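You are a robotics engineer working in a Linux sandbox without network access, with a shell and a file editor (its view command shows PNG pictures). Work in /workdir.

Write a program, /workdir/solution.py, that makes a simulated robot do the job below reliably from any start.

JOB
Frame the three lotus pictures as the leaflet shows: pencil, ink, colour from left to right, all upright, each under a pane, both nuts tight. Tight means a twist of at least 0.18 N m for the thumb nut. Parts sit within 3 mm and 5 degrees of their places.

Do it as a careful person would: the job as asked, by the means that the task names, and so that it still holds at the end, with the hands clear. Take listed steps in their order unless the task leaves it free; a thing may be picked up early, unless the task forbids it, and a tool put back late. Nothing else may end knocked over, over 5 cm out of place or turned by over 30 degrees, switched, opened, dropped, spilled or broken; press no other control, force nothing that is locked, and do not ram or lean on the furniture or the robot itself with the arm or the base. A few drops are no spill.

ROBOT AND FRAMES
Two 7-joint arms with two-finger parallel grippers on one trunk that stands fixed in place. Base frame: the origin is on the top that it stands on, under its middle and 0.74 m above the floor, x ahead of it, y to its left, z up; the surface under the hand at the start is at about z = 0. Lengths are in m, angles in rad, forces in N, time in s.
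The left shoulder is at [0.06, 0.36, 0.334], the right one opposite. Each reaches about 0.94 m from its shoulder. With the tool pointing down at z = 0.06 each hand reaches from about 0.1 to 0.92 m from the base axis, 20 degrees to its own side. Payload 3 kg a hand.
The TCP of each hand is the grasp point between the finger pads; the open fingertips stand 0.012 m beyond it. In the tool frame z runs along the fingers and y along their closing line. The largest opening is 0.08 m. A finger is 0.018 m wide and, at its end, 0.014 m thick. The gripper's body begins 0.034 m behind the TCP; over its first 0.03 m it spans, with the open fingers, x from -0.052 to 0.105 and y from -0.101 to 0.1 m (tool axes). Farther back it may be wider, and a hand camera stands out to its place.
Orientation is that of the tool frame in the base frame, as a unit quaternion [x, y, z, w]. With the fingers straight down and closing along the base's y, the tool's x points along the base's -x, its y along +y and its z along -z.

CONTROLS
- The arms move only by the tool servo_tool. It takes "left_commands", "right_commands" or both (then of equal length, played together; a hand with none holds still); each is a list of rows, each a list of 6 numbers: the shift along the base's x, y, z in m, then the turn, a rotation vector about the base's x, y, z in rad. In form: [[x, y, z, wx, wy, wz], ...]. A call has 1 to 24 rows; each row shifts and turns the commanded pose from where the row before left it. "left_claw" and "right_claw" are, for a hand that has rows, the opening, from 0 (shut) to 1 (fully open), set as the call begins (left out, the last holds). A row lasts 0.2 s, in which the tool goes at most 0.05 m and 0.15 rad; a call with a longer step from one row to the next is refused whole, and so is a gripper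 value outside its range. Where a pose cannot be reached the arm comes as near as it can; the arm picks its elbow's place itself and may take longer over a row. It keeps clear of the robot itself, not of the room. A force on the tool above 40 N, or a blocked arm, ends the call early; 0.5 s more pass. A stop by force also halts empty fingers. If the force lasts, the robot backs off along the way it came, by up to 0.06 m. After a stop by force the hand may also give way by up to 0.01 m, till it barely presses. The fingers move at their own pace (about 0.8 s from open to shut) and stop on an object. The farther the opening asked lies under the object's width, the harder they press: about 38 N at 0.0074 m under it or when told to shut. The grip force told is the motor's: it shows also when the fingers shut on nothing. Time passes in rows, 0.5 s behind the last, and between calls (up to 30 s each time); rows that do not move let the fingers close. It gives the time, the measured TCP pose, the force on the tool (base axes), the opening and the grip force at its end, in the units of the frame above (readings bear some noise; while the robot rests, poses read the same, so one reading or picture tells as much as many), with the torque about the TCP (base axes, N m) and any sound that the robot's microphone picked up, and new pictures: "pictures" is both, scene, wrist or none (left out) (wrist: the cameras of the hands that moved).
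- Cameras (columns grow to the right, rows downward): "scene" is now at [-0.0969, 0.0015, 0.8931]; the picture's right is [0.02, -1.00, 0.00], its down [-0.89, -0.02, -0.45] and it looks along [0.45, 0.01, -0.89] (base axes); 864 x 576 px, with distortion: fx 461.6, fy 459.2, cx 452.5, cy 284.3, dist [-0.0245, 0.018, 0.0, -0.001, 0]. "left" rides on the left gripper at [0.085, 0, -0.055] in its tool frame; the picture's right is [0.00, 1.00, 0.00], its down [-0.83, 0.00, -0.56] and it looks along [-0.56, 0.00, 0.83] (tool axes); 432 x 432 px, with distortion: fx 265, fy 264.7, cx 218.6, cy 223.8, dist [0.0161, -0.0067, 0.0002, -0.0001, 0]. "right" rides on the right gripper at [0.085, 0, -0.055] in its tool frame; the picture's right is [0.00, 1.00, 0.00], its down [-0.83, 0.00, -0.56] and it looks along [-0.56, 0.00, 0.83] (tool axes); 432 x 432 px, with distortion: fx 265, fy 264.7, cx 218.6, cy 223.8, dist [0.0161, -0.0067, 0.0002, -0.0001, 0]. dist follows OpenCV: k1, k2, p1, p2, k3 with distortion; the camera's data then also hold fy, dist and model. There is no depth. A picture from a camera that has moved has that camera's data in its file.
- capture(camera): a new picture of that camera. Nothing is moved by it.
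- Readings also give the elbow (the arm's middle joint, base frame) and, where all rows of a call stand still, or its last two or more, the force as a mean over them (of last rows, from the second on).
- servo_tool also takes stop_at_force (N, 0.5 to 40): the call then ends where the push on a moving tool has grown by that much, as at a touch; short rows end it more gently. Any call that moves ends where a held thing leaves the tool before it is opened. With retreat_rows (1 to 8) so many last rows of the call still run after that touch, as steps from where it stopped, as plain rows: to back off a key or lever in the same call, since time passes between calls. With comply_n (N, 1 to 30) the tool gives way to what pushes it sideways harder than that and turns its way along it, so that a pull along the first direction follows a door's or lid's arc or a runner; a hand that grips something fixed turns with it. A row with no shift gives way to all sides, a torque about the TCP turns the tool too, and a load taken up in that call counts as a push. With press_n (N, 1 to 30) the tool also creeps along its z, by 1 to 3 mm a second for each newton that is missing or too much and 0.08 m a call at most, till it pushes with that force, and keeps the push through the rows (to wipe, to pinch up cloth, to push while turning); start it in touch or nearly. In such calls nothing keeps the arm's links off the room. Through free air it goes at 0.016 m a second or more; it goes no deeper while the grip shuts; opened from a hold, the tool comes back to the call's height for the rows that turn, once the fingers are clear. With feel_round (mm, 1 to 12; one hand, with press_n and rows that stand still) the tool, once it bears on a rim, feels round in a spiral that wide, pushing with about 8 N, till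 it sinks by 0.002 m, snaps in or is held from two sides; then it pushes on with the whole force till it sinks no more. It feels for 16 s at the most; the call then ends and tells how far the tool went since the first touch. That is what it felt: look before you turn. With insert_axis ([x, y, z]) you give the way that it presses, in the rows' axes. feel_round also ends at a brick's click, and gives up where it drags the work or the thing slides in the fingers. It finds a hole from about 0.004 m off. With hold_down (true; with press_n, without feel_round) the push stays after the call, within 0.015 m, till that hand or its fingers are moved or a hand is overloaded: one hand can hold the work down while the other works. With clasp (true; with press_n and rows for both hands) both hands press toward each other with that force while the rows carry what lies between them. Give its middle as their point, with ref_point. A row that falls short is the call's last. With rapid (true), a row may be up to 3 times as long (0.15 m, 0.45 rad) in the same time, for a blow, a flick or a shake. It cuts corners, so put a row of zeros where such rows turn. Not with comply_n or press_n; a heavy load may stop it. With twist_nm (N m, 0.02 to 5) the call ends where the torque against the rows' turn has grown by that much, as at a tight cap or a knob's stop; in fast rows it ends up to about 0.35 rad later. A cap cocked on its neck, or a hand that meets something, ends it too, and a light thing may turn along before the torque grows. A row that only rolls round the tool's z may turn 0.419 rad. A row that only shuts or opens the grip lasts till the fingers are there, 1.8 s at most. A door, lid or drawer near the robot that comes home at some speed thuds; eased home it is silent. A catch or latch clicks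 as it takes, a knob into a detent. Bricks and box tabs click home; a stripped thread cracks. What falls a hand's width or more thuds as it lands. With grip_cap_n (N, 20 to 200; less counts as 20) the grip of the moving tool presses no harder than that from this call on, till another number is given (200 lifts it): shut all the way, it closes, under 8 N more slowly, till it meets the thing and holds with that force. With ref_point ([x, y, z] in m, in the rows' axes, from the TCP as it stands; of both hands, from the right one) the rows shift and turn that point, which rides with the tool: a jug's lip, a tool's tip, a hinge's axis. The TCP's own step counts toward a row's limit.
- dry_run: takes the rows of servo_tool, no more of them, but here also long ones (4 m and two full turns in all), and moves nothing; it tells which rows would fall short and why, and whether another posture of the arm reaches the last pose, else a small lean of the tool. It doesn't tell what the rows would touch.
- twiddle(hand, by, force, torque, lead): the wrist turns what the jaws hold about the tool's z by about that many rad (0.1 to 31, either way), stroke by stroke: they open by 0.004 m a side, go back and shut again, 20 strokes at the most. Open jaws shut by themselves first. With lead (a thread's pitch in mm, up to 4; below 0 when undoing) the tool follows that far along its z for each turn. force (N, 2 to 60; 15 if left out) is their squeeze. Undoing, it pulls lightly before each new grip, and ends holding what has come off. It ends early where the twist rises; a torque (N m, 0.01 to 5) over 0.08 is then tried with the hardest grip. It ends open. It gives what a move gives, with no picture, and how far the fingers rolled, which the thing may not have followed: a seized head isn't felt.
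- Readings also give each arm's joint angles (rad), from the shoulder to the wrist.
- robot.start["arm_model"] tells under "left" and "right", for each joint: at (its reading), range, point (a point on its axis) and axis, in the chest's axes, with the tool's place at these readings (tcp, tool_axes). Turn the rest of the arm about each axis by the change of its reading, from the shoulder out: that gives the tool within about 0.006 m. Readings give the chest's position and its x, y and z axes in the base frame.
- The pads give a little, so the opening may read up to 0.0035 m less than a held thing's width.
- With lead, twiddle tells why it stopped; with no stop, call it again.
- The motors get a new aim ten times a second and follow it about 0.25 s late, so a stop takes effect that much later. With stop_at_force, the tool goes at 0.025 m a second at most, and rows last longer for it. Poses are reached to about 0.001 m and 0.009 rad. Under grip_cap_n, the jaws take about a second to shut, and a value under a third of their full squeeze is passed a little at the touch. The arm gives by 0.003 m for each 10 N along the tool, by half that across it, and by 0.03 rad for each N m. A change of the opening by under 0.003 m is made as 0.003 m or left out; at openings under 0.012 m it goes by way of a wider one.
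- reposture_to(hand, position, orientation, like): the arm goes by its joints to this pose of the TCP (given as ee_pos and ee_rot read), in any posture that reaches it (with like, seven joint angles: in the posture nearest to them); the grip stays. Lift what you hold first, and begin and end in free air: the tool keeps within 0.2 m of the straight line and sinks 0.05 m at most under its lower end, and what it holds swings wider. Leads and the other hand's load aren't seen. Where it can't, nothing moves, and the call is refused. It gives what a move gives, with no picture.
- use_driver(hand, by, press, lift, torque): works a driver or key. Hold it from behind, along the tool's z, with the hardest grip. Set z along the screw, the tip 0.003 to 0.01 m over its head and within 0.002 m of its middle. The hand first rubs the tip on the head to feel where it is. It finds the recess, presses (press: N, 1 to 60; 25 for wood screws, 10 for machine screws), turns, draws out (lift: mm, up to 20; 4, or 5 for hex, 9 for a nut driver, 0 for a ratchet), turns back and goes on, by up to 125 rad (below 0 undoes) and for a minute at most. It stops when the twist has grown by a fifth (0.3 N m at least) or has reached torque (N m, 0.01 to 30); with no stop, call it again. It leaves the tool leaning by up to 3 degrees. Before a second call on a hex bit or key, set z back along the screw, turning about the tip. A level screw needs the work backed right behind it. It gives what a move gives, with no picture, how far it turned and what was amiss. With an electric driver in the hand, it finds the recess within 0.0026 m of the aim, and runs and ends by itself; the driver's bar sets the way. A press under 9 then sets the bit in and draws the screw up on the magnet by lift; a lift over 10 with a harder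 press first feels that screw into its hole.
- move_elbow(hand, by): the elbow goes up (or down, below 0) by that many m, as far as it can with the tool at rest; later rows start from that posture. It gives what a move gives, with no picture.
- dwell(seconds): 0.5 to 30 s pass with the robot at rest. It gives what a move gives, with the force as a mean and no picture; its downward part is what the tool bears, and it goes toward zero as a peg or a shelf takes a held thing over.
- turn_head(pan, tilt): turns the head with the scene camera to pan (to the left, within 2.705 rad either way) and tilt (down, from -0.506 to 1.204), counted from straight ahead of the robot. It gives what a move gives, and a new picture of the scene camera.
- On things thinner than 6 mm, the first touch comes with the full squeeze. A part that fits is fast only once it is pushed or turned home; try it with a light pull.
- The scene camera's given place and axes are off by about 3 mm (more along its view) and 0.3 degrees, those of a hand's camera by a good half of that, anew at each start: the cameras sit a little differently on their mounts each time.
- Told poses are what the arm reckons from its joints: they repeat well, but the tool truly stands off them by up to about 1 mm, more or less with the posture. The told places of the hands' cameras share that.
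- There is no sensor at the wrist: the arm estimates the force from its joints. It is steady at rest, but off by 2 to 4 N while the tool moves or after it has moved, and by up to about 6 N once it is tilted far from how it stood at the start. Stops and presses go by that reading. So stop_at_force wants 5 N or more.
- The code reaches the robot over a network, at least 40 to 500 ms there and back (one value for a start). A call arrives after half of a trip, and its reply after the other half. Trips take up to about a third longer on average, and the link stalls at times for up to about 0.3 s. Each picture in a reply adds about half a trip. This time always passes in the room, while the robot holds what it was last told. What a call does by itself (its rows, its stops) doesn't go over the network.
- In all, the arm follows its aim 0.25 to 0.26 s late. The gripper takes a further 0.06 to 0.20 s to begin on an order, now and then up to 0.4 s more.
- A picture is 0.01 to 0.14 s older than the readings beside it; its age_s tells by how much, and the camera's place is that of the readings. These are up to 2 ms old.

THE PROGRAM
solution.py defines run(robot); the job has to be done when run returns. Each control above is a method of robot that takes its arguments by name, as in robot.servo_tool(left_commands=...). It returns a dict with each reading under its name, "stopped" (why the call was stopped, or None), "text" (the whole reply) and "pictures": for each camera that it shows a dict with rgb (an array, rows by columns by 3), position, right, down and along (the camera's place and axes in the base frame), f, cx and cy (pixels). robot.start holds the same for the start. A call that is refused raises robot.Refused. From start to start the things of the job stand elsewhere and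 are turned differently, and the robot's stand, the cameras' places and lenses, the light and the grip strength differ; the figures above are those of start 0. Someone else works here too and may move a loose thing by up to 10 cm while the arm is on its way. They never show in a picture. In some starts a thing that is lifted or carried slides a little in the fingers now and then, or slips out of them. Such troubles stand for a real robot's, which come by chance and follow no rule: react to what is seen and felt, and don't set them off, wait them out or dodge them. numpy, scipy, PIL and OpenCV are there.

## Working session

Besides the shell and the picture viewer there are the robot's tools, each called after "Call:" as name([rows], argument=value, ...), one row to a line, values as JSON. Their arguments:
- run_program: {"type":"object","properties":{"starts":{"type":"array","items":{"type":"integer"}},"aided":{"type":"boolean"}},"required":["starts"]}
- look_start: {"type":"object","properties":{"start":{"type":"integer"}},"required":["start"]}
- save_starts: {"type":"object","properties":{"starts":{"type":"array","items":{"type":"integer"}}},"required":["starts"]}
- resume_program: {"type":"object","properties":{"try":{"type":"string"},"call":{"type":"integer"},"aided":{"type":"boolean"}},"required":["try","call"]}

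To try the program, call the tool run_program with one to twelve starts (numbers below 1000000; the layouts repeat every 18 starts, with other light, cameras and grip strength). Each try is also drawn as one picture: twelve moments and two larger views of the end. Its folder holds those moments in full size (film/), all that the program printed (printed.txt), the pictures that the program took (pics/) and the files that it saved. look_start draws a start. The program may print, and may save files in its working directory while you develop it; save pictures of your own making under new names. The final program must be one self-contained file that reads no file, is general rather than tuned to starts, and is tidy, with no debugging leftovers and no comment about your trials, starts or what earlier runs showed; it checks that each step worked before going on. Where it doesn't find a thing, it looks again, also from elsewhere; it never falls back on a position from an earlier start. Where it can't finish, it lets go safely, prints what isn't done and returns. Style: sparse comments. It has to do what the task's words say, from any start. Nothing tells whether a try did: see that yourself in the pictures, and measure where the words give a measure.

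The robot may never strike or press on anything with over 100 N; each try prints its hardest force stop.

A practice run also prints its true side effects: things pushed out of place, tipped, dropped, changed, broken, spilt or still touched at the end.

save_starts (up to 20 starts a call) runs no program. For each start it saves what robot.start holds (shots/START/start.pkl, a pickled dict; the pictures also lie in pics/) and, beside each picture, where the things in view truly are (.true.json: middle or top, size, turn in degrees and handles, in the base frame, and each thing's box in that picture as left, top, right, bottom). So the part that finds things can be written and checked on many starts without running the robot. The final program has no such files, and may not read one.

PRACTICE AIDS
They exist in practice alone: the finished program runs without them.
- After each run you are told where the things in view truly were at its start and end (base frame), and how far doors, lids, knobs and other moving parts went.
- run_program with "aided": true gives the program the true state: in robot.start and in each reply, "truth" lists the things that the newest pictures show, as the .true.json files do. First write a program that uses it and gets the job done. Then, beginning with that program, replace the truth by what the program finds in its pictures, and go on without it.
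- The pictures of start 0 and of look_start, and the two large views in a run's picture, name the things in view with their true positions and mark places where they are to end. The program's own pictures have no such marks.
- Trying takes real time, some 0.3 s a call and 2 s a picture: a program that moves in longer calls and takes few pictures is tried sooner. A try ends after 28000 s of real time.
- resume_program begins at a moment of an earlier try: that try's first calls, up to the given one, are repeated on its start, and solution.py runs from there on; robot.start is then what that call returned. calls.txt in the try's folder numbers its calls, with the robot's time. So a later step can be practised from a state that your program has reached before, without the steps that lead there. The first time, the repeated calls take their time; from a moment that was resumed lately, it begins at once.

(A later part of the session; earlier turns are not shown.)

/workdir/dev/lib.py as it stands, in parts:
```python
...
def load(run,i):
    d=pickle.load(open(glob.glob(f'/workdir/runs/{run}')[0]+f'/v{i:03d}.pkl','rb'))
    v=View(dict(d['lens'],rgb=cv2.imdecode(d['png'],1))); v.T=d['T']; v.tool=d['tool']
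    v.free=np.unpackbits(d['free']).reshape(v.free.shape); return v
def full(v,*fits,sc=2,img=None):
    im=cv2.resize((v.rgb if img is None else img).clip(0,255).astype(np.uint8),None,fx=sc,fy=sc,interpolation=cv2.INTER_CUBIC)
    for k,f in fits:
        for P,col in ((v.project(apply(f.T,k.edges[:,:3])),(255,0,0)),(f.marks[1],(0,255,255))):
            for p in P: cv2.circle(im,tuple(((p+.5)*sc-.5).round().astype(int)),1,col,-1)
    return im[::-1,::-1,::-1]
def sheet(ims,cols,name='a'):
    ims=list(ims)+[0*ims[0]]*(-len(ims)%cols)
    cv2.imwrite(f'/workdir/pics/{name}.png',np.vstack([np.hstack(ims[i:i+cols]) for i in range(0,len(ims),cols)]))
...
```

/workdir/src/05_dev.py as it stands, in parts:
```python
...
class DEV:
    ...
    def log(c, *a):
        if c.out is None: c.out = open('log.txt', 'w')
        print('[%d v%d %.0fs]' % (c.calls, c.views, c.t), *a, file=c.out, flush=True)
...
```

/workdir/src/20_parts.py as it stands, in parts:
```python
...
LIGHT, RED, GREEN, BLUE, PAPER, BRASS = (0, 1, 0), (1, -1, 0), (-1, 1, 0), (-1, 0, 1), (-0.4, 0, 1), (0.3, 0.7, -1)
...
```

```bash
cd /workdir && cat src/60_job.py
```

```text
# ---------------------------------------------------------------- the job

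TWIST, LEAST_TWIST = 0.28, 0.22
MOST_SETBACKS = 10


@dataclass
class Grip:
    hand: np.ndarray  # the tool's pose in the part's frame
    width: float
    opening: float
    force: float


def grips(kind, upright=False):
    """Ways to hold a part, best first."""
    if kind.half == SHEET_HALF:
        return [Grip(hand_at(FINGER_GAP - 0.0012 - POCKET_DEPTH / np.tan(lean), 0, -0.0005 - kind.thick, yaw, lean),
                     0.055, opening, 20)
                for yaw in (0, np.pi) for lean in (LEAN, 0.6, 0.7) for opening in (0.064, 0.061)]
    if kind is FRONT:
        return [Grip(hand_at(0.012, y, -0.008, yaw, lean), 0.033, 0.046, 200)
                for yaw in (0, np.pi) for lean in (0.3, 0) for y in (0.04, -0.04)]
    if kind is NUT:
        return [Grip(hand_at(0 if lean else -TIP[0], 0, -0.0108, yaw, lean), 0.025, 0.036, 30)
                for lean in ((0,) if upright else (0, 0.3, 0.6))
                for yaw in sorted(np.arange(-11, 13) * np.pi / 12, key=abs)]
    return [Grip(hand_at(0.034, y, -0.006, yaw, 0), 0.0234, 0.036, 200) for yaw in (0, np.pi) for y in (0.04, -0.04)]


class Job:
    def __init__(self, robot):
        self.link = Link(robot)
        self.arms = [Arm(self.link, "left"), Arm(self.link, "right")]
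        self.bench = Bench(self.link, self.arms)
        self.back_settled = False

    def engage(self, arm):
        for other in self.arms:
            if other is not arm:
                other.park()
        self.bench.calibrate(arm)
        return arm

    def by_side(self, part):
        return sorted(self.arms, key=lambda arm: -arm.sign * (part.T[1, 3] - self.bench.board.T[1, 3] + 0.05))

    def plan(self, part, target, upright=False):
        """An arm and a grip that take the part to its target, and what is in the fingers' way."""
        options = []
        for arm in self.by_side(part):
            for grip in grips(part.kind, upright):
                if not arm.reaches(part.T @ grip.hand, target @ grip.hand):
                    continue
                points = apply(raised(part.T @ grip.hand, 0.003), hand_points(grip.opening))
                gap, nearest = min(((p.gap(points), p) for p in self.bench.others(part)), key=lambda g: g[0])
                if gap > 0.002:
                    return arm, grip, None
                options.append((gap, arm, grip, nearest))
        if not options:
            return None, None, None
        gap, arm, grip, nearest = max(options, key=lambda o: o[0])
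        DEV.log("  tight", part.kind.name, nearest.kind.name, gap)  # DEV
        return arm, grip, nearest if gap < 0.001 else None

    def inspect(self, arm, part):
        """Takes a close look at a part and at its neighbours."""
        bench = self.bench
        try:
            view, _ = bench.sight(arm, part, arm.eye_on(pose(part.T[:3, 3]), 0.19), opening=WIDEST)
        except Setback:
            bench.mistaken.append((part.kind, part.T))
            raise
        if part.kind is PICTURE:
            part.name, part.T = view.read_picture(part.T)
        for other in bench.loose:
            if other is not part and apart(other.T, part.T) < 0.1:
                other.T = (view.locate(other.kind, other.T, 0.01) or other).T

    def pick(self, arm, part, grip):
        self.bench.sight(arm, part, raised(part.T @ grip.hand, 0.04), 0.006)
        goal = part.T @ grip.hand
        arm.go(raised(goal, 0.025), opening=grip.opening, grip_cap_n=grip.force, step=0.01, rest=1)
        if not arm.touch(goal) and arm.tool[2, 3] - goal[2, 3] > 0.0007:
            arm.touch(moved(arm.aim, between(arm.tool, goal)))
        DEV.log("  at grip", between(goal, arm.tool) * 1e3, arm.read("joint angles"))  # DEV
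        if arm.tool[2, 3] - goal[2, 3] > max(0.002, 0.3 * min(part.kind.thick, 0.012)):
            raise Setback(f"something is in the way of the {part.kind.name}")
        width = arm.set_opening(0, grip.force)
        DEV.log("  shut", width, arm.read("grip_force"))  # DEV
        if abs(width - grip.width + 0.0007) > 0.003:
            raise Setback(f"the grip missed the {part.kind.name}")
        arm.load, arm.grip, arm.hold = part, grip, inv(arm.tool) @ part.T
        arm.go(raised(arm.aim, 0.01), step=0.005)

    def carry(self, arm, goal, floor):
        """Takes the load to the goal, its underside no lower than floor on the way."""
        hand = goal @ inv(arm.hold)
        arm.travel(arm.unfolded(hand), floor + arm.load.kind.thick + hand[2, 3] - goal[2, 3], step=0.02, rest=1)

    def check_hold(self, arm):
        """Measures how the load sits in the fingers, and blanks it out of the view that is returned."""
        view, kind = arm.look(), arm.load.kind
        spread = [0.005, 0.005, 0.002, 0.02, 0.02, 1e-4] if kind is NUT else [0.005, 0.002, 0.002, 0.02, 0.1, 0.02]
        fits = [view.fit(kind, view.tool @ arm.hold, spread, reaches) for reaches in ((4, 2, 2), (20, 12, 7, 4, 2, 2))]
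        fit = max(fits, key=lambda f: f.support)
        DEV.log("  hold", six(inv(view.tool @ arm.hold) @ fit.T) * 1e3, ["%.2f" % f.support for f in fits], len(fit.marks[0]))  # DEV
        if fit.support < 0.6:
            raise Setback(f"the {kind.name} is not seen in the hand")
        arm.hold = inv(view.tool) @ fit.T
        view.hide(apply(fit.T, footprint(kind, 0.003)))
        return view

    def release(self, arm):
        arm.load.T, arm.load = arm.tool @ arm.hold, None
        arm.set_opening(arm.grip.width + 0.005, arm.grip.force)
        arm.go(raised(arm.aim, 0.012), step=0.004)

    def rest_for(self, part):
        """Places to set a part down out of the way."""
        board = self.bench.board.T
        if part.kind is FRONT:
            return self.bench.free_spots(part, board @ flat(FRONT_REST, 0, FRONT.top - BOARD_TOP), 0.004)
        if part is self.bench.back:
            return self.bench.free_spots(part, board @ flat(BACK_REST, 0, BACK.thick), 0.01)
        wish = flat(*part.T[:2, 3], BOARD_TOP + part.kind.thick, yaw_of(part.T))
        return self.bench.free_spots(part, wish, 0.026 if part.kind is NUT else 0.016)

    def set_down(self, arm, spot):
        self.carry(arm, raised(spot, 0.025), 0.033 if arm.load.kind.half == FRAME_HALF else 0.056)
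        self.check_hold(arm)
        arm.go(raised(spot @ inv(arm.hold), 0.012), step=0.006)
        arm.touch(raised(spot @ inv(arm.hold), -0.01))
        self.release(arm)

    def put_aside(self, part):
        DEV.log("ASIDE", part.kind.name)  # DEV
        self.inspect(self.engage(self.by_side(part)[0]), part)
        for spot in self.rest_for(part):
            if part.kind is NUT and not any(arm.reaches(spot @ DOWN, margin=0.01) for arm in self.arms):
                continue
            arm, grip, _ = self.plan(part, spot)
            if arm:
                self.pick(self.engage(arm), part, grip)
                return self.set_down(arm, spot)
        raise Setback(f"the {part.kind.name} cannot be moved")

    def insert(self, part, seat, depth):
        """Lowers a part by depth into its seat on the frame; returns the arm that holds it there, or None
        where something else had to come first."""
        bench, name, upright = self.bench, part.name, part.kind is NUT
        frame = bench.front if bench.closed else bench.back
        arm, grip, _ = self.plan(part, frame.T @ seat, upright)
        DEV.log("INSERT", part.kind.name, part.name, arm and arm.side)  # DEV
        if not arm or upright and tilt_of(part.T) > 0.15:
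            return self.put_aside(part)
        self.engage(arm)
        bench.sight(arm, frame, arm.unfolded(raised(frame.T @ seat @ grip.hand, 0.055)), opening=WIDEST)
        self.inspect(arm, part)
        chosen, grip, blocker = self.plan(part, frame.T @ seat, upright)
        if blocker in bench.loose or blocker is bench.front and not bench.closed:
            return self.put_aside(blocker)
        if chosen is not arm or part.name != name or upright and tilt_of(part.T) > 0.15:
            return None
        self.pick(arm, part, grip)
        aside = flat(*{"front": (0.055, 0, 0.035), "nut": (0, 0, 0.025)}.get(part.kind.name, (-0.0175, 0, 0.05)))
        ends = [(0, s * STUD_Y, 0) if part.kind is FRONT else (*(s * np.array(part.kind.half)), 0) for s in (1, -1)]
        for attempt in range(5):
            self.carry(arm, frame.T @ seat @ aside, 0.058)
            view = self.check_hold(arm)
            fit = view.fit(frame.kind, frame.T, [0.003, 0.003, 2e-4, 2e-3, 2e-3, 0.02], (4, 2, 2))
            DEV.log("  frame again", between(frame.T @ seat, fit.T @ seat) * 1e3, "%.2f" % fit.support, len(fit.marks[0]))  # DEV
            if fit.support < 0.5:
                raise Setback("the frame is not where it was")
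            if attempt or apart(fit.T @ seat, frame.T @ seat) > 0.0007:
                frame.T = fit.T
            goal = level(frame.T) @ seat @ inv(arm.hold)
            arm.line_up(raised(goal, depth + 0.0015), apply(arm.hold, ends), 0.0003)
            arm.touch(raised(arm.aim, -depth - 0.0055), 6)
            DEV.log("  seated", part.kind.name, between(goal, arm.tool) * 1e3)  # DEV
            if upright and arm.tool[2, 3] - goal[2, 3] > 0.003:
                arm.move(rest=4, press_n=6, feel_round=3)
            if arm.tool[2, 3] - goal[2, 3] < min(0.35 * depth, 0.002):
                return arm
            arm.go(raised(arm.aim, depth + 0.005), step=0.006)
        raise Setback(f"the {part.kind.name} does not go in")

    def find(self, kind, name=""):
        bench = self.bench
        for part in bench.loose:
            if part.kind is kind and part.name == name:
                return part
        if not bench.closed and apart(bench.front.T, bench.board.T @ flat(FRONT_REST)) > 0.02:
            self.put_aside(bench.front)
        raise Setback(f"no {name} {kind.name} in sight")

    def lay(self, kind, name):
        bench = self.bench
        part = self.find(kind, name if kind is PICTURE else "")
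        seat = flat(0, POCKET_Y[name], -PANE.thick if kind is PICTURE else 0)
        arm = self.insert(part, seat, kind.thick - seat[2, 3])
        if arm:
            self.release(arm)
            bench.loose.remove(part)
            (bench.pictures if kind is PICTURE else bench.panes).append(name)
            bench.back.kind = back_holding(bench.pictures)

    def close(self):
        arm = self.insert(self.bench.front, flat(z=FRONT.thick), STUD_LENGTH)
        if arm:
            self.release(arm)
            self.bench.closed = True

    def fasten(self):
        bench = self.bench
        nut = self.find(NUT)
        y = max({STUD_Y, -STUD_Y} - set(bench.nuts), key=lambda y: apart(bench.front.T @ flat(y=y), nut.T))
        arm = self.insert(nut, flat(0, y, NUT.thick + THREAD_LENGTH), STUD_LENGTH - FRONT.thick - THREAD_LENGTH)
        if not arm:
            return
        arm.load = None
        bench.loose.remove(nut)
        bench.nuts.append(y)
        for by, torque in ((31, TWIST), (14, TWIST), (3, LEAST_TWIST)):
            reply = self.link("twiddle", hand=arm.side, by=by, torque=torque, lead=THREAD_PITCH_MM)
            if reply["stopped"]:
                break
        arm.aim = arm.tool
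        arm.go(raised(arm.aim, 0.03), step=0.01)
        arm.look()  # DEV

    def settle_back(self):
        """Moves a frame back that is turned or hangs over the board's edge onto the board."""
        bench = self.bench
        self.engage(self.arms[0])
        rest = bench.board.T @ flat(BACK_REST)
        if apart(rest, bench.back.T) > 0.02 or abs(yaw_of(inv(rest) @ bench.back.T)) > 0.12:
            self.put_aside(bench.back)
        self.back_settled = True

    def steps_left(self):
        bench = self.bench
        steps = [] if self.back_settled else [("frame back laid ready", self.settle_back)]
        for kind, done in ((PICTURE, bench.pictures), (PANE, bench.panes)):
            steps += [(f"{name} {kind.name}", partial(self.lay, kind, name)) for name in POCKET_Y if name not in done]
        steps += [("frame front", self.close)] * (not bench.closed)
        return steps + [("thumb nut", self.fasten)] * (2 - len(bench.nuts))

    def let_go(self, arm):
        """Sets down whatever the hand still holds, and lifts it clear."""
        if arm.load and abs(arm.read("width") - arm.grip.width) < 0.005:
            with suppress(Setback):
                self.carry(arm, raised(arm.load.T, 0.02), 0.06)
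            arm.touch(raised(arm.aim, -0.07))
            with suppress(Setback):
                self.release(arm)
        elif arm.read("width") > 0.004:
            arm.set_opening(arm.read("width") + 0.005)
        arm.load = None
        arm.move(arm.unfolded(raised(arm.aim, max(0, TRAVEL_HEIGHT - arm.aim[2, 3]))), step=0.01)

    def run(self):
        for arm in self.arms:
            arm.move(raised(arm.aim, 0.04))
        setbacks, surveyed = 0, False
        for _ in range(40):
            if not self.steps_left() or setbacks > MOST_SETBACKS:
                break
            try:
                if not surveyed:
                    self.bench.survey()
                    surveyed = True
                self.steps_left()[0][1]()
            except Setback as setback:
                print(f"Setback: {setback}")
                DEV.log("SETBACK", setback)  # DEV
                setbacks, surveyed = setbacks + 1, False
                for arm in self.arms:
                    self.let_go(arm)
        for arm in self.arms:
            with suppress(Setback):
                arm.park()
        left = [name for name, _ in self.steps_left()]
        print("Not done: " + ", ".join(left) if left else "The pictures are framed.")


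def run(robot):
    Job(robot).run()
```

```bash
cd /workdir && cat dev/lib.py dev/show.py build.py && ls runs runs/012_start0 && grep -v hop runs/012_start0/log.txt | cut -c1-150 | tail -75
```

```text
import glob, json, pickle, time
exec('\n\n'.join(open(f).read() for f in sorted(glob.glob('/workdir/src/[0-9]*.py'))))
np.set_printoptions(precision=2, suppress=True, linewidth=200)
NAMES = {'frame back': BACK, 'frame front': FRONT, 'pencil picture': PICTURE, 'ink picture': PICTURE, 'colour picture': PICTURE, 'acrylic pane': PANE, 'thumb nut': NUT, 'framing board': BOARD}
def draw(v,k,f,r=45,sc=5,edges=None,img=None):
    c=v.project(f.T[:3,3]).round().astype(int)
    im=cv2.copyMakeBorder((v.rgb if img is None else img).clip(0,255).astype(np.uint8),*[r+300]*4,0)[c[1]+300:c[1]+300+2*r,c[0]+300:c[0]+300+2*r]
    im=cv2.resize(im,None,fx=sc,fy=sc,interpolation=cv2.INTER_CUBIC)
    for P,col in ((v.project(apply(f.T,(k.edges if edges is None else edges)[:,:3])),(255,0,0)),(f.marks[1],(0,255,255))):
        for p in P: cv2.circle(im,tuple(((p-c+r+.5)*sc-.5).round().astype(int)),1,col,-1)
    return im[::-1,::-1,::-1]
def load(run,i):
    d=pickle.load(open(glob.glob(f'/workdir/runs/{run}')[0]+f'/v{i:03d}.pkl','rb'))
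    v=View(dict(d['lens'],rgb=cv2.imdecode(d['png'],1))); v.T=d['T']; v.tool=d['tool']
    v.free=np.unpackbits(d['free']).reshape(v.free.shape); return v
def full(v,*fits,sc=2,img=None):
    im=cv2.resize((v.rgb if img is None else img).clip(0,255).astype(np.uint8),None,fx=sc,fy=sc,interpolation=cv2.INTER_CUBIC)
    for k,f in fits:
        for P,col in ((v.project(apply(f.T,k.edges[:,:3])),(255,0,0)),(f.marks[1],(0,255,255))):
            for p in P: cv2.circle(im,tuple(((p+.5)*sc-.5).round().astype(int)),1,col,-1)
    return im[::-1,::-1,::-1]
def sheet(ims,cols,name='a'):
    ims=list(ims)+[0*ims[0]]*(-len(ims)%cols)
    cv2.imwrite(f'/workdir/pics/{name}.png',np.vstack([np.hstack(ims[i:i+cols]) for i in range(0,len(ims),cols)]))
DEV.log=lambda *a:print(*a)
from lib import *
import sys
sheet([full(load(sys.argv[1],int(i)),sc=float(sys.argv[3])) for i in sys.argv[4:]],int(sys.argv[2]))
import glob,sys
final='final' in sys.argv
fs=[f for f in sorted(glob.glob('/workdir/src/[0-9]*.py')) if not(final and 'dev' in f)]+[a for a in sys.argv[1:] if a.endswith('.py')]
s='\n\n'.join(open(f).read() for f in fs)
if final: s=''.join(l for l in s.splitlines(True) if not l.rstrip().endswith('# DEV'))
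open('/workdir/solution.py','w').write(s); compile(s,'solution.py','exec'); print(len(s.splitlines()),'lines')
runs:
002_start2
003_start7
004_start12
004_start14
005_start12
005_start14
006_start2
006_start7
007_start2
008_start2
009_start2
010_start2
011_start2
012_start0
012_start1
012_start12
012_start3
012_start6
012_start9

runs/012_start0:
calls.txt
film
film.png
log.txt
pics
printed.txt
solution.py
v001.pkl
v002.pkl
v003.pkl
v004.pkl
v005.pkl
v006.pkl
v007.pkl
v008.pkl
v009.pkl
v010.pkl
v011.pkl
v012.pkl
v013.pkl
v014.pkl
v015.pkl
v016.pkl
v017.pkl
v018.pkl
v019.pkl
v020.pkl
v021.pkl
v022.pkl
v023.pkl
v024.pkl
v025.pkl
v026.pkl
v027.pkl
v028.pkl
v029.pkl
v030.pkl
v031.pkl
v032.pkl
v033.pkl
v034.pkl
v035.pkl
v036.pkl
v037.pkl
v038.pkl
v039.pkl
v040.pkl
v041.pkl
v042.pkl
v043.pkl
v044.pkl
v045.pkl
v046.pkl
v047.pkl
v048.pkl
v049.pkl
v050.pkl
v051.pkl
v052.pkl
v053.pkl
v054.pkl
v055.pkl
v056.pkl
v057.pkl
v058.pkl
v059.pkl
v060.pkl
[178 v43 371s] SETBACK the pane is not where it was
[184 v44 383s]   scene board 0.58 (358 30 0)
[184 v44 383s]   scene front 0.74 (434 34 0)
[184 v44 383s]   scene back 0.79 (268 38 0)
[184 v44 383s]   scene nut 0.88 (374 428 0)
[184 v44 383s]   scene nut 0.88 (322 -356 0)
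[184 v44 383s]   scene pane 0.88 (400 -182 0)
[184 v44 383s] INSERT pane  right
[186 v45 394s]   sight right back [269.76  38.55  27.01   0.47   0.02   3.33] moved [1.76 0.55 0.01 0.47 0.02 3.33] 1.00
[188 v46 397s]   sight right pane [ 400.47 -183.69   17.88    0.01    0.13  -23.79] moved [  0.47  -1.69  -0.12   0.01   0.13 -23.79] 1.00
[190 v47 400s]   sight right pane [ 400.49 -183.51   17.77    0.03    0.62  -21.6 ] moved [ 0.01  0.18 -0.12  0.02  0.48  2.19] 1.00
[192 v47 406s]   at grip [0.7  0.11 0.33 0.84 0.49 0.74] [0.197, 0.412, 0.199, 2.426, 0.166, 0.78, 0.272]
[193 v47 407s]   shut 0.0542 16.5
[196 v48 413s]   hold [-0.84  0.03  0.46  4.09  1.88  0.27] ['1.00', '1.00'] 30
[196 v48 413s]   frame again [ 0.15  0.18  0.   -0.    0.02 -0.07] 0.83 16
[198 v48 416s]     servo_tool right [271.9 -40.9  49.5] F [1.4, -0.7, 0.7] T [-0.03, -0.01, 0.06] w 0.0302 stopped in row 1 (right hand): the held thi
[198 v48 416s] SETBACK the right hand did not arrive (stopped in row 1 (right hand): the held thing left the tool; the commanded pose is now the measu
[203 v49 424s]   scene board 0.59 (358 30 0)
[203 v49 424s]   scene front 0.75 (434 34 0)
[203 v49 424s]   scene back 0.79 (268 38 0)
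[203 v49 424s]   scene nut 0.89 (322 -356 0)
[203 v49 424s]   scene nut 0.88 (374 428 0)
[203 v49 424s]   scene pane 0.61 (360 106 89)
[203 v49 424s]   tight pane back -0.009499999999999998
[203 v49 424s] INSERT pane  left
[206 v50 438s]   sight left back [270.52  38.76  27.15  -0.15  -0.23  -0.57] moved [ 2.52  0.76  0.15 -0.15 -0.23 -0.57] 0.97
[209 v51 446s]    best pane (array([ 360.36,  104.51,   19.43,  -70.85, -245.92, 1590.78]), 0.5)
[209 v51 446s] SETBACK the pane is not where it was
[214 v52 455s]   scene board 0.58 (358 30 0)
[214 v52 455s]   scene front 0.74 (434 34 0)
[214 v52 455s]   scene back 0.79 (268 38 0)
[214 v52 455s]   scene nut 0.89 (322 -356 0)
[214 v52 455s]   scene nut 0.87 (374 428 0)
[214 v52 455s] SETBACK no  pane in sight
[218 v53 465s]   scene board 0.60 (358 30 0)
[218 v53 465s]   scene front 0.73 (434 32 0)
[218 v53 465s]   scene back 0.79 (268 38 0)
[218 v53 465s]   scene nut 0.89 (322 -356 0)
[218 v53 465s]   scene nut 0.88 (374 428 0)
[218 v53 465s] SETBACK no  pane in sight
[222 v54 475s]   scene board 0.58 (358 32 0)
[222 v54 475s]   scene front 0.75 (434 34 -1)
[222 v54 475s]   scene back 0.79 (268 38 0)
[222 v54 475s]   scene nut 0.89 (322 -356 0)
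[222 v54 475s]   scene nut 0.88 (374 428 0)
[222 v54 475s] SETBACK no  pane in sight
[226 v55 486s]   scene board 0.58 (358 32 0)
[226 v55 486s]   scene front 0.75 (434 34 0)
[226 v55 486s]   scene back 0.80 (268 38 0)
[226 v55 486s]   scene nut 0.89 (322 -356 0)
[226 v55 486s]   scene nut 0.88 (374 428 0)
[226 v55 486s]   scene pane 0.61 (360 132 89)
[226 v55 486s]   tight pane back -0.009499999999999998
[226 v55 486s] INSERT pane  left
[228 v56 497s]   sight left back [270.22  38.72  27.    -0.93  -0.45   1.29] moved [ 2.22  0.72 -0.   -0.93 -0.45  1.29] 1.00
[230 v57 500s]    best pane (array([ 363.02,  114.5 ,   35.41,  141.94,   27.68, 1589.8 ]), 0.5)
[230 v57 500s] SETBACK the pane is not where it was
[235 v58 510s]   scene board 0.59 (358 30 0)
[235 v58 510s]   scene front 0.75 (434 34 0)
[235 v58 510s]   scene back 0.80 (268 38 0)
[235 v58 510s]   scene nut 0.89 (322 -356 0)
[235 v58 510s]   scene nut 0.88 (374 428 0)
[235 v58 510s] SETBACK no  pane in sight
[239 v59 520s]   scene board 0.60 (358 30 0)
[239 v59 520s]   scene front 0.74 (434 32 -1)
[239 v59 520s]   scene back 0.80 (268 38 0)
[239 v59 520s]   scene nut 0.89 (322 -356 0)
[239 v59 520s]   scene nut 0.88 (374 428 0)
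[239 v59 520s] SETBACK no  pane in sight
[243 v60 530s]   scene board 0.58 (358 32 0)
[243 v60 530s]   scene front 0.75 (434 32 0)
[243 v60 530s]   scene back 0.80 (268 38 0)
[243 v60 530s]   scene nut 0.89 (322 -356 0)
[243 v60 530s]   scene nut 0.88 (374 428 0)
[243 v60 530s] SETBACK no  pane in sight
```

View /workdir/start0/pics/000_scene.png

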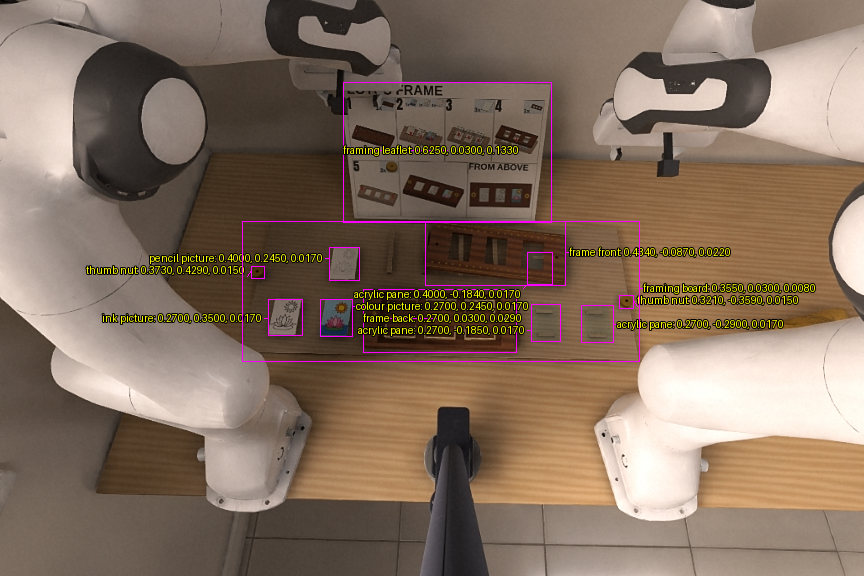

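```bash
cd /workdir && for s in 0 1 3 6 9 12; do echo == $s; grep -E "SETBACK|seated|ASIDE|stopped|INSERT|tight|ELBOW" runs/012_start$s/log.txt | grep -v "push on\|grown\|force on the tool rose" | cut -c1-170 | head -32; done
```

```text
== 0
[17 v7 40s] INSERT picture pencil left
[40 v11 81s]     servo_tool left [271.6 109.9  35.3] F [0.8, 0.2, -0.1] T [-0.09, 0.08, -0.08] w 0.0542 stopped in row 7 (left hand): the force on the tool changed by as 
[40 v11 81s]   seated picture [ 0.15  0.08  1.12 -1.92 -0.44  5.96]
[42 v11 84s] INSERT picture ink left
[61 v15 120s]     servo_tool left [271.8  34.8  35.1] F [0.1, 2.3, 1.5] T [-0.09, -0.06, 0.11] w 0.0542 stopped in row 7 (left hand): the force on the tool changed by as 
[61 v15 120s]   seated picture [ 0.37  0.23  0.69  1.06 -4.03 -3.31]
[63 v15 124s] INSERT picture colour left
[78 v19 153s]     servo_tool left [271.7 -45.2  35.5] F [1.4, 0.5, 0.1] T [-0.05, 0.18, -0.06] w 0.054 stopped in row 6 (left hand): the force on the tool changed by as m
[78 v19 153s]   seated picture [ 0.28 -0.04  0.71 -0.64 -4.5   2.24]
[80 v19 157s] INSERT pane  right
[120 v29 235s]     servo_tool right [271.6 113.7  38.9] F [0.8, -1.1, 2.6] T [-0.05, -0.09, -0.02] w 0.054 stopped in row 5 (right hand): the force on the tool changed by
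[120 v29 235s]   seated pane [ 0.39 -0.35  0.26  3.02  0.28 -3.43]
[122 v29 238s] INSERT pane  right
[139 v33 271s]     servo_tool right [270.7  39.2  39. ] F [1.3, -0.7, 3.2] T [-0.01, -0.03, 0.03] w 0.054 stopped in row 5 (right hand): the force on the tool changed by 
[139 v33 271s]   seated pane [ 0.1   0.47  0.19 -4.62  0.34  1.04]
[141 v33 274s]   tight pane leaflet -0.06506265011872281
[141 v33 274s] INSERT pane  left
[148 v35 295s] SETBACK the pane is not where it was
[154 v36 306s]   tight pane front -0.0075
[154 v36 306s] INSERT pane  left
[158 v38 322s]   tight pane front -0.02270139708601908
[158 v38 322s] ASIDE front
[171 v41 356s]     servo_tool right [444.3  72.8  32.2] F [0.6, -2.4, 2.6] T [-0.24, -0.01, 0.07] w 0.0326 stopped in row 10 (right hand): the force on the tool changed b
[173 v41 359s]   tight pane board -0.02188942063936663
[173 v41 359s] INSERT pane  left
[178 v43 371s] SETBACK the pane is not where it was
[184 v44 383s] INSERT pane  right
[198 v48 416s]     servo_tool right [271.9 -40.9  49.5] F [1.4, -0.7, 0.7] T [-0.03, -0.01, 0.06] w 0.0302 stopped in row 1 (right hand): the held thing left the tool; th
[198 v48 416s] SETBACK the right hand did not arrive (stopped in row 1 (right hand): the held thing left the tool; the commanded pose is now the measured one)
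[203 v49 424s]   tight pane back -0.009499999999999998
[203 v49 424s] INSERT pane  left
[209 v51 446s] SETBACK the pane is not where it was
== 1
[17 v7 34s]   tight picture front -0.004858499807069726
[17 v7 34s] INSERT picture pencil left
[21 v9 38s]   tight picture front -0.004890055163026305
[21 v9 38s] ASIDE front
[23 v10 41s] SETBACK the front cannot be moved
[29 v11 52s]   tight picture front -0.0046654421761541595
[29 v11 52s] INSERT picture pencil left
[33 v13 65s]   tight picture front -0.004974693565069594
[33 v13 65s] ASIDE front
[45 v16 84s]     servo_tool left [453.1  65.6  32. ] F [-0.4, -0.5, 0.8] T [-0.05, 0.4, 0.09] w 0.0327 stopped in row 9 (left hand): the force on the tool changed by as m
[47 v16 87s] INSERT picture pencil left
[62 v20 109s]     servo_tool left [269.7 109.9  35.1] F [-0.4, -0.9, -0.6] T [0.06, 0.35, 0.11] w 0.054 stopped in row 6 (left hand): the force on the tool changed by as 
[62 v20 109s]   seated picture [-0.12 -0.1   1.02  4.68  0.11 -2.28]
[64 v20 111s] INSERT picture ink left
[87 v24 144s]     servo_tool left [270.3  35.8  34.9] F [0.5, 0.2, 0.4] T [0.12, 0.37, 0.4] w 0.054 stopped in row 7 (left hand): the force on the tool changed by as much
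[87 v24 144s]   seated picture [-0.04  0.39  0.37 -0.77 -7.07  2.9 ]
[89 v24 147s] INSERT picture colour left
[112 v28 182s]     servo_tool left [269.6 -44.5  35. ] F [0.4, -0.1, -0.2] T [-0.03, 0.29, 0.3] w 0.054 stopped in row 7 (left hand): the force on the tool changed by as 
[112 v28 182s]   seated picture [ 0.08  0.06  0.8  -1.19  5.26 -5.01]
[114 v28 184s] INSERT pane  right
[147 v38 241s]     servo_tool right [271.  114.7  39.6] F [1.6, 2.3, -0.1] T [-0.14, 0.32, 0.34] w 0.054 stopped in row 4 (right hand): the force on the tool changed by a
[147 v38 241s]   seated pane [ 0.28  0.4   2.24 -5.26 -1.12 -3.57]
[163 v39 260s]     servo_tool right [270.5 113.9  39. ] F [0.5, -0.3, 1.2] T [0.09, 0.22, 0.18] w 0.054 stopped in row 4 (right hand): the force on the tool changed by as
[163 v39 260s]   seated pane [-0.14 -0.32  1.7   2.78  2.03  2.73]
[171 v40 270s]     servo_tool right [270.8 114.4  39.2] F [0.1, 0.4, -0.7] T [0.09, 0.11, 0.18] w 0.054 stopped in row 4 (right hand): the force on the tool changed by as
[171 v40 270s]   seated pane [ 0.15 -0.16  1.97  2.58  3.97 -4.06]
[177 v41 277s]     servo_tool right [270.8 114.3  39. ] F [0.0, 0.6, 0.8] T [0.03, 0.01, 0.32] w 0.054 stopped in row 3 (right hand): the force on the tool changed by as 
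[177 v41 277s]   seated pane [-0.31  0.26  1.85  2.64 -4.76  1.05]
[183 v42 284s]     servo_tool right [271.1 114.2  39.2] F [-0.1, 0.5, -0.4] T [-0.02, 0.12, 0.27] w 0.054 stopped in row 4 (right hand): the force on the tool changed by 
[183 v42 284s]   seated pane [ 0.05 -0.06  1.97  4.48 -1.24 -1.19]
[184 v42 285s] SETBACK the pane does not go in
[188 v42 294s]     servo_tool right [ 271.2 -184.    28.4] F [0.2, -0.4, -0.3] T [0.08, 0.09, 0.15] w 0.054 stopped in row 12 (right hand): the force on the tool changed 
== 3
[17 v7 42s] ASIDE back
[19 v8 45s] SETBACK the back cannot be moved
[25 v9 58s] ASIDE back
[27 v10 69s] SETBACK the back cannot be moved
[33 v11 82s] ASIDE back
[35 v12 92s] SETBACK the back cannot be moved
[41 v13 104s] ASIDE back
[43 v14 115s] SETBACK the back cannot be moved
[49 v15 128s] ASIDE back
[51 v16 138s] SETBACK the back cannot be moved
[57 v17 151s] ASIDE back
[59 v18 161s] SETBACK the back cannot be moved
[65 v19 174s] ASIDE back
[67 v20 185s] SETBACK the back cannot be moved
[73 v21 199s] ASIDE back
[75 v22 211s] SETBACK the back cannot be moved
[81 v23 225s] ASIDE back
[83 v24 238s] SETBACK the back cannot be moved
[89 v25 251s] ASIDE back
[91 v26 262s] SETBACK the back cannot be moved
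[97 v27 276s] ASIDE back
[99 v28 287s] SETBACK the back cannot be moved
== 6
[17 v7 33s] INSERT picture pencil left
[36 v11 60s]     servo_tool left [270.3  10.2  35.3] F [2.5, -3.2, 1.3] T [0.25, 0.18, -0.11] w 0.0538 stopped in row 7 (left hand): the force on the tool changed by as m
[36 v11 60s]   seated picture [ 0.01  0.05  0.38 -0.15  2.33  0.89]
[38 v11 62s] INSERT picture ink left
[63 v15 98s]     servo_tool left [271.9 -65.1  34.6] F [2.5, -2.7, 0.6] T [0.17, 0.25, -0.17] w 0.0541 stopped in row 7 (left hand): the force on the tool changed by as m
[63 v15 98s]   seated picture [ 0.45 -0.22  0.17  4.86 -0.66 -2.13]
[65 v15 100s] INSERT picture colour left
[80 v19 123s]     servo_tool left [ 271.8 -145.5   35.1] F [1.6, -2.3, 0.6] T [0.0, 0.14, -0.14] w 0.0538 stopped in row 7 (left hand): the force on the tool changed by a
[80 v19 123s]   seated picture [ 0.15 -0.61  0.25  1.47  0.94  3.38]
[82 v19 125s] INSERT pane  right
[118 v29 183s]     servo_tool right [271.7  13.1  39.7] F [-1.1, 1.0, -1.1] T [-0.14, 0.19, -0.03] w 0.0541 stopped in row 4 (right hand): the force on the tool changed b
[118 v29 183s]   seated pane [-0.34 -0.29  1.65  2.68 -3.66 -4.45]
[126 v30 192s]     servo_tool right [272.   13.4  39.3] F [0.5, 0.3, -0.6] T [-0.05, 0.17, -0.16] w 0.0541 stopped in row 4 (right hand): the force on the tool changed by
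[126 v30 192s]   seated pane [ 0.25 -0.38  1.19  1.35  1.04  1.04]
[132 v31 199s]     servo_tool right [272.7  13.3  39.4] F [1.7, -0.2, -0.5] T [0.06, 0.12, -0.19] w 0.0541 stopped in row 5 (right hand): the force on the tool changed by
[132 v31 199s]   seated pane [ 0.17 -0.23  1.64 -2.06 -3.36 -1.66]
[140 v32 208s]     servo_tool right [272.8  13.5  39.5] F [2.2, -1.0, 1.1] T [0.11, 0.18, 0.0] w 0.0541 stopped in row 4 (right hand): the force on the tool changed by as
[140 v32 208s]   seated pane [-0.23  0.03  1.9   0.93  0.7   3.49]
[146 v33 216s]     servo_tool right [273.1  13.7  39.5] F [1.5, -1.2, 0.1] T [0.1, 0.18, -0.15] w 0.0541 stopped in row 4 (right hand): the force on the tool changed by a
[146 v33 216s]   seated pane [ 0.29  0.06  1.59  0.62 -2.15 -0.94]
[147 v33 216s] SETBACK the pane does not go in
[151 v33 226s]     servo_tool right [ 271.4 -284.4   28.9] F [0.7, -0.2, -3.1] T [0.15, 0.26, -0.04] w 0.0541 stopped in row 13 (right hand): the force on the tool change
[156 v34 234s] INSERT pane  right
[175 v38 269s]     servo_tool right [270.9  14.   39.2] F [0.0, -2.2, 1.6] T [0.16, 0.1, -0.08] w 0.0541 stopped in row 4 (right hand): the force on the tool changed by a
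[175 v38 269s]   seated pane [-0.41  0.08  0.78  1.76  3.19  1.04]
[177 v38 272s] INSERT pane  right
[192 v42 294s]     servo_tool right [271.  -60.2  38.8] F [0.4, 1.0, -0.3] T [-0.16, 0.29, -0.23] w 0.0541 stopped in row 4 (right hand): the force on the tool changed by
[192 v42 294s]   seated pane [-0.13  0.39  0.57  0.78 -0.17 -4.45]
[194 v42 296s]   tight pane front -0.0075
[194 v42 296s] INSERT pane  right
[198 v44 300s]   tight pane front -0.02304952173476059
[198 v44 300s] ASIDE front
== 9
[17 v7 35s] ASIDE back
[29 v10 53s]     servo_tool left [274.6 -43.   33.4] F [-2.9, 0.1, -3.0] T [-0.08, -0.59, -0.02] w 0.0231 stopped in row 10 (left hand): the force on the tool changed by 
[31 v10 55s] INSERT picture pencil left
[46 v14 78s]     servo_tool left [247.4  -5.1  35.2] F [-0.1, 1.6, 0.8] T [-0.15, -0.12, 0.16] w 0.0541 stopped in row 7 (left hand): the force on the tool changed by as 
[46 v14 78s]   seated picture [ 0.25 -0.19  0.15  2.36 -6.32  0.37]
[48 v14 80s] INSERT picture ink left
[63 v18 105s]     servo_tool left [257.8 -80.2  37. ] F [1.4, -0.1, 2.1] T [0.02, -0.19, 0.05] w 0.0541 stopped in row 7 (left hand): the force on the tool changed by as 
[63 v18 105s]   seated picture [ 0.43 -0.56  0.12 -3.53 -2.66  1.31]
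[65 v18 107s] INSERT picture colour left
[88 v22 141s]     servo_tool left [ 257.6 -160.4   34.8] F [-0.1, 1.6, 2.4] T [-0.19, -0.18, 0.15] w 0.0541 stopped in row 7 (left hand): the force on the tool changed by
[88 v22 141s]   seated picture [-0.1  -0.54  0.11  0.76 -3.65  1.6 ]
[90 v22 143s] INSERT pane  right
[126 v32 200s]     servo_tool right [251.6  -1.4  38.9] F [0.9, 0.3, 0.6] T [-0.03, 0.05, 0.03] w 0.0541 stopped in row 5 (right hand): the force on the tool changed by a
[126 v32 200s]   seated pane [ 0.59  0.13  0.23 -2.83  1.37  2.11]
[128 v32 203s] INSERT pane  right
[147 v36 231s]     servo_tool right [252.1 -77.7  38.5] F [0.4, -0.5, 0.6] T [0.12, 0.06, -0.07] w 0.0541 stopped in row 4 (right hand): the force on the tool changed by 
[147 v36 231s]   seated pane [ 0.78 -0.09 -0.04 -3.8  -0.89  2.89]
[149 v36 234s] SETBACK no  pane in sight
[155 v37 242s] SETBACK no  pane in sight
[160 v38 252s] SETBACK no  pane in sight
[165 v39 261s] SETBACK no  pane in sight
[170 v40 273s] SETBACK no  pane in sight
[175 v41 283s] SETBACK no  pane in sight
[180 v42 293s] SETBACK no  pane in sight
[185 v43 302s] SETBACK no  pane in sight
[190 v44 312s] SETBACK no  pane in sight
[195 v45 320s] SETBACK no  pane in sight
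[200 v46 329s] SETBACK no  pane in sight
== 12
[17 v7 35s] INSERT picture pencil left
[42 v11 73s]     servo_tool left [266.4 114.4  35.2] F [0.9, -1.8, -0.1] T [0.26, 0.11, -0.03] w 0.054 stopped in row 7 (left hand): the force on the tool changed by as m
[42 v11 73s]   seated picture [ 0.08 -0.35  0.14 -2.   -5.92  2.3 ]
[44 v11 75s] INSERT picture ink left
[71 v15 118s]     servo_tool left [272.2  39.2  35.4] F [1.0, -2.0, 1.5] T [0.17, 0.15, 0.0] w 0.054 stopped in row 7 (left hand): the force on the tool changed by as muc
[71 v15 118s]   seated picture [ 0.57  0.19  0.04  0.8  -0.3   4.89]
[73 v15 120s] INSERT picture colour left
[84 v18 139s]     servo_tool left [257.1  80.1  80.3] F [1.6, -0.5, -2.2] T [0.01, 0.33, -0.04] w 0.0357 stopped in row 11 (left hand): the held thing left the tool; the 
[84 v18 139s] SETBACK the left hand did not arrive (stopped in row 11 (left hand): the held thing left the tool; the commanded pose is now the measured one)
[90 v19 147s] SETBACK no colour picture in sight
[95 v20 157s] SETBACK no colour picture in sight
[100 v21 167s] SETBACK no colour picture in sight
[105 v22 177s] SETBACK no colour picture in sight
[110 v23 187s] SETBACK no colour picture in sight
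[115 v24 198s] SETBACK no colour picture in sight
[120 v25 209s] SETBACK no colour picture in sight
[125 v26 220s] SETBACK no colour picture in sight
[130 v27 231s] SETBACK no colour picture in sight
[135 v28 241s] SETBACK no colour picture in sight
```

```bash
cd /workdir/dev && cat > t1.py <<'E'
from lib import *
ims=[]
for run,i in (('012_start0',45),('012_start0',50),('012_start9',33)):
    v=load(run,i)
    ims.append(full(v,sc=1.4))
for run,i in (('012_start0',45),('012_start0',50),('012_start9',33)):
    v=load(run,i)
    g=cv2.GaussianBlur(v.log@np.float32(GREEN),(0,0),0.8)
    ims.append(full(v,sc=1.4,img=np.dstack([(g+0.6)*350]*3)))
sheet(ims,3)
E
python t1.py; grep -v hop ../runs/012_start1/log.txt | sed -n '/INSERT pane/,/does not go in/p' | head -48 | cut -c1-150
```

```text
[114 v28 184s] INSERT pane  right
[117 v29 192s]    best back (array([267.89,  34.01,  28.69,  -2.09,  -1.15,  -2.78]), 0.73)
[117 v29 192s]   sight right back [267.98  34.05  27.45   0.3   -0.56  -2.73] moved [-1.52 -1.71  0.59 -0.16 -0.49  5.59] 0.60
[119 v30 198s]    best back (array([269.18,  32.87,  28.75,  -0.54,  -1.47,  -2.22]), 0.84)
[119 v30 198s]   sight right back [269.25  32.82  27.57  -1.41  -0.33  -3.5 ] moved [ 1.28 -1.23  0.12 -1.71  0.22 -0.77] 0.66
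[121 v31 203s]   sight right back [270.56  32.85  27.66   0.1    1.49  -3.45] moved [1.3  0.04 0.09 1.51 1.82 0.05] 0.94
[123 v32 206s]   sight right back [268.61  32.69  27.31   0.23   0.46  -2.26] moved [-1.94 -0.17 -0.35  0.13 -1.03  1.19] 0.91
[125 v33 210s]   sight right back [267.6   34.86  27.43   0.06   0.57  -3.8 ] moved [-1.01  2.17  0.12 -0.17  0.11 -1.55] 1.00
[127 v34 212s]   sight right back [267.91  34.35  27.49   1.34  -0.56  -2.08] moved [ 0.31 -0.51  0.06  1.28 -1.13  1.72] 0.56
[127 v34 212s] calibrate right [  0.2    0.8    1.95  -1.69   0.89   0.03 269.36  34.4   26.87   0.67   4.14  -2.69] res 0.28
[129 v35 214s]   sight right back [269.01  34.82  27.03  -0.3    0.15  -2.99] moved [-0.35  0.42  0.16 -0.98 -3.99 -0.3 ] 1.00
[131 v36 217s]   sight right pane [ 269.64 -184.77   17.86   -0.      0.14   -0.78] moved [-0.36 -2.77 -0.14 -0.    0.14 -0.78] 1.00
[133 v37 219s]   sight right pane [ 269.52 -184.64   17.9     0.01    0.13    0.06] moved [-0.12  0.14  0.04  0.02 -0.01  0.85] 1.00
[136 v37 224s]   at grip [ 0.57 -0.06 -0.8  -0.46  0.98  6.24] [0.089, 0.26, 0.457, 2.793, 0.267, 0.564, 0.293]
[137 v37 226s]   shut 0.054 17.4
[140 v38 232s]   hold [ 0.18  0.16  0.65 -1.37 -1.26 -1.44] ['1.00', '1.00'] 28
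[140 v38 232s]   frame again [ 1.35 -0.38 -0.01  0.08  0.16 -2.08] 0.83 16
[147 v38 241s]     servo_tool right [271.  114.7  39.6] F [1.6, 2.3, -0.1] T [-0.14, 0.32, 0.34] w 0.054 stopped in row 4 (right hand): the force on t
[147 v38 241s]   seated pane [ 0.28  0.4   2.24 -5.26 -1.12 -3.57]
[150 v39 244s]   hold [ -0.1    0.02   0.03   2.35 -32.27   0.53] ['1.00', '1.00'] 28
[150 v39 244s]   frame again [-0.51 -0.08 -0.01  0.05  0.07  1.01] 0.83 17
[163 v39 260s]     servo_tool right [270.5 113.9  39. ] F [0.5, -0.3, 1.2] T [0.09, 0.22, 0.18] w 0.054 stopped in row 4 (right hand): the force on th
[163 v39 260s]   seated pane [-0.14 -0.32  1.7   2.78  2.03  2.73]
[166 v40 263s]   hold [-0.1  -0.01  0.05 -0.53 -3.86 -0.31] ['1.00', '1.00'] 28
[166 v40 263s]   frame again [-0.13  0.34 -0.01  0.05  0.01  0.16] 0.67 15
[171 v40 270s]     servo_tool right [270.8 114.4  39.2] F [0.1, 0.4, -0.7] T [0.09, 0.11, 0.18] w 0.054 stopped in row 4 (right hand): the force on th
[171 v40 270s]   seated pane [ 0.15 -0.16  1.97  2.58  3.97 -4.06]
[174 v41 272s]   hold [ -0.05   0.     0.05   0.2  -21.35   0.79] ['1.00', '1.00'] 29
[174 v41 272s]   frame again [ 0.2  -0.52 -0.01  0.06  0.05 -4.35] 0.67 16
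[177 v41 277s]     servo_tool right [270.8 114.3  39. ] F [0.0, 0.6, 0.8] T [0.03, 0.01, 0.32] w 0.054 stopped in row 3 (right hand): the force on the
[177 v41 277s]   seated pane [-0.31  0.26  1.85  2.64 -4.76  1.05]
[180 v42 280s]   hold [  0.14  -0.01  -0.11   1.91 -11.03  -0.1 ] ['1.00', '1.00'] 29
[180 v42 280s]   frame again [-0.04  0.19 -0.02  0.06  0.02  2.12] 0.67 16
[183 v42 284s]     servo_tool right [271.1 114.2  39.2] F [-0.1, 0.5, -0.4] T [-0.02, 0.12, 0.27] w 0.054 stopped in row 4 (right hand): the force on 
[183 v42 284s]   seated pane [ 0.05 -0.06  1.97  4.48 -1.24 -1.19]
[184 v42 285s] SETBACK the pane does not go in
[193 v43 302s] INSERT pane  right
[195 v44 312s]   sight right back [269.35  34.57  27.01  -0.71   0.09  -2.78] moved [ 1.35  0.57  0.01 -0.71  0.09 -2.78] 0.98
[197 v45 315s]   sight right pane [ 270.57 -184.1    17.91   -0.01    0.05   -1.68] moved [-1.43 -2.1  -0.09 -0.01  0.05 -1.68] 1.00
[199 v46 317s]   sight right pane [ 270.44 -184.     17.77    0.07    0.48    0.01] moved [-0.14  0.1  -0.14  0.09  0.43  1.69] 1.00
[202 v46 322s]   at grip [ 0.45 -0.1  -0.17  6.73  0.63  2.38] [-0.033, 0.274, 0.557, 2.796, 0.209, 0.555, 0.333]
[203 v46 324s]   shut 0.054 17.5
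[206 v47 329s]   hold [-0.15  0.09  0.59 -2.22  4.21 -2.03] ['1.00', '1.00'] 30
[206 v47 329s]   frame again [ 0.66 -0.06 -0.01  0.05  0.04 -1.88] 0.67 15
[219 v47 346s]     servo_tool right [270.6 114.9  38.5] F [0.5, 0.3, 0.1] T [0.13, 0.15, 0.12] w 0.054 stopped in row 5 (right hand): the force on the
[219 v47 346s]   seated pane [ 0.26  0.55  0.64  6.59 -3.56  2.63]
[221 v47 349s] INSERT pane  right
[223 v48 351s]   sight right back [269.39  35.57  26.94   0.27   0.    -2.28] moved [ 0.03  0.99 -0.07  0.98 -0.09  0.49] 1.00
```

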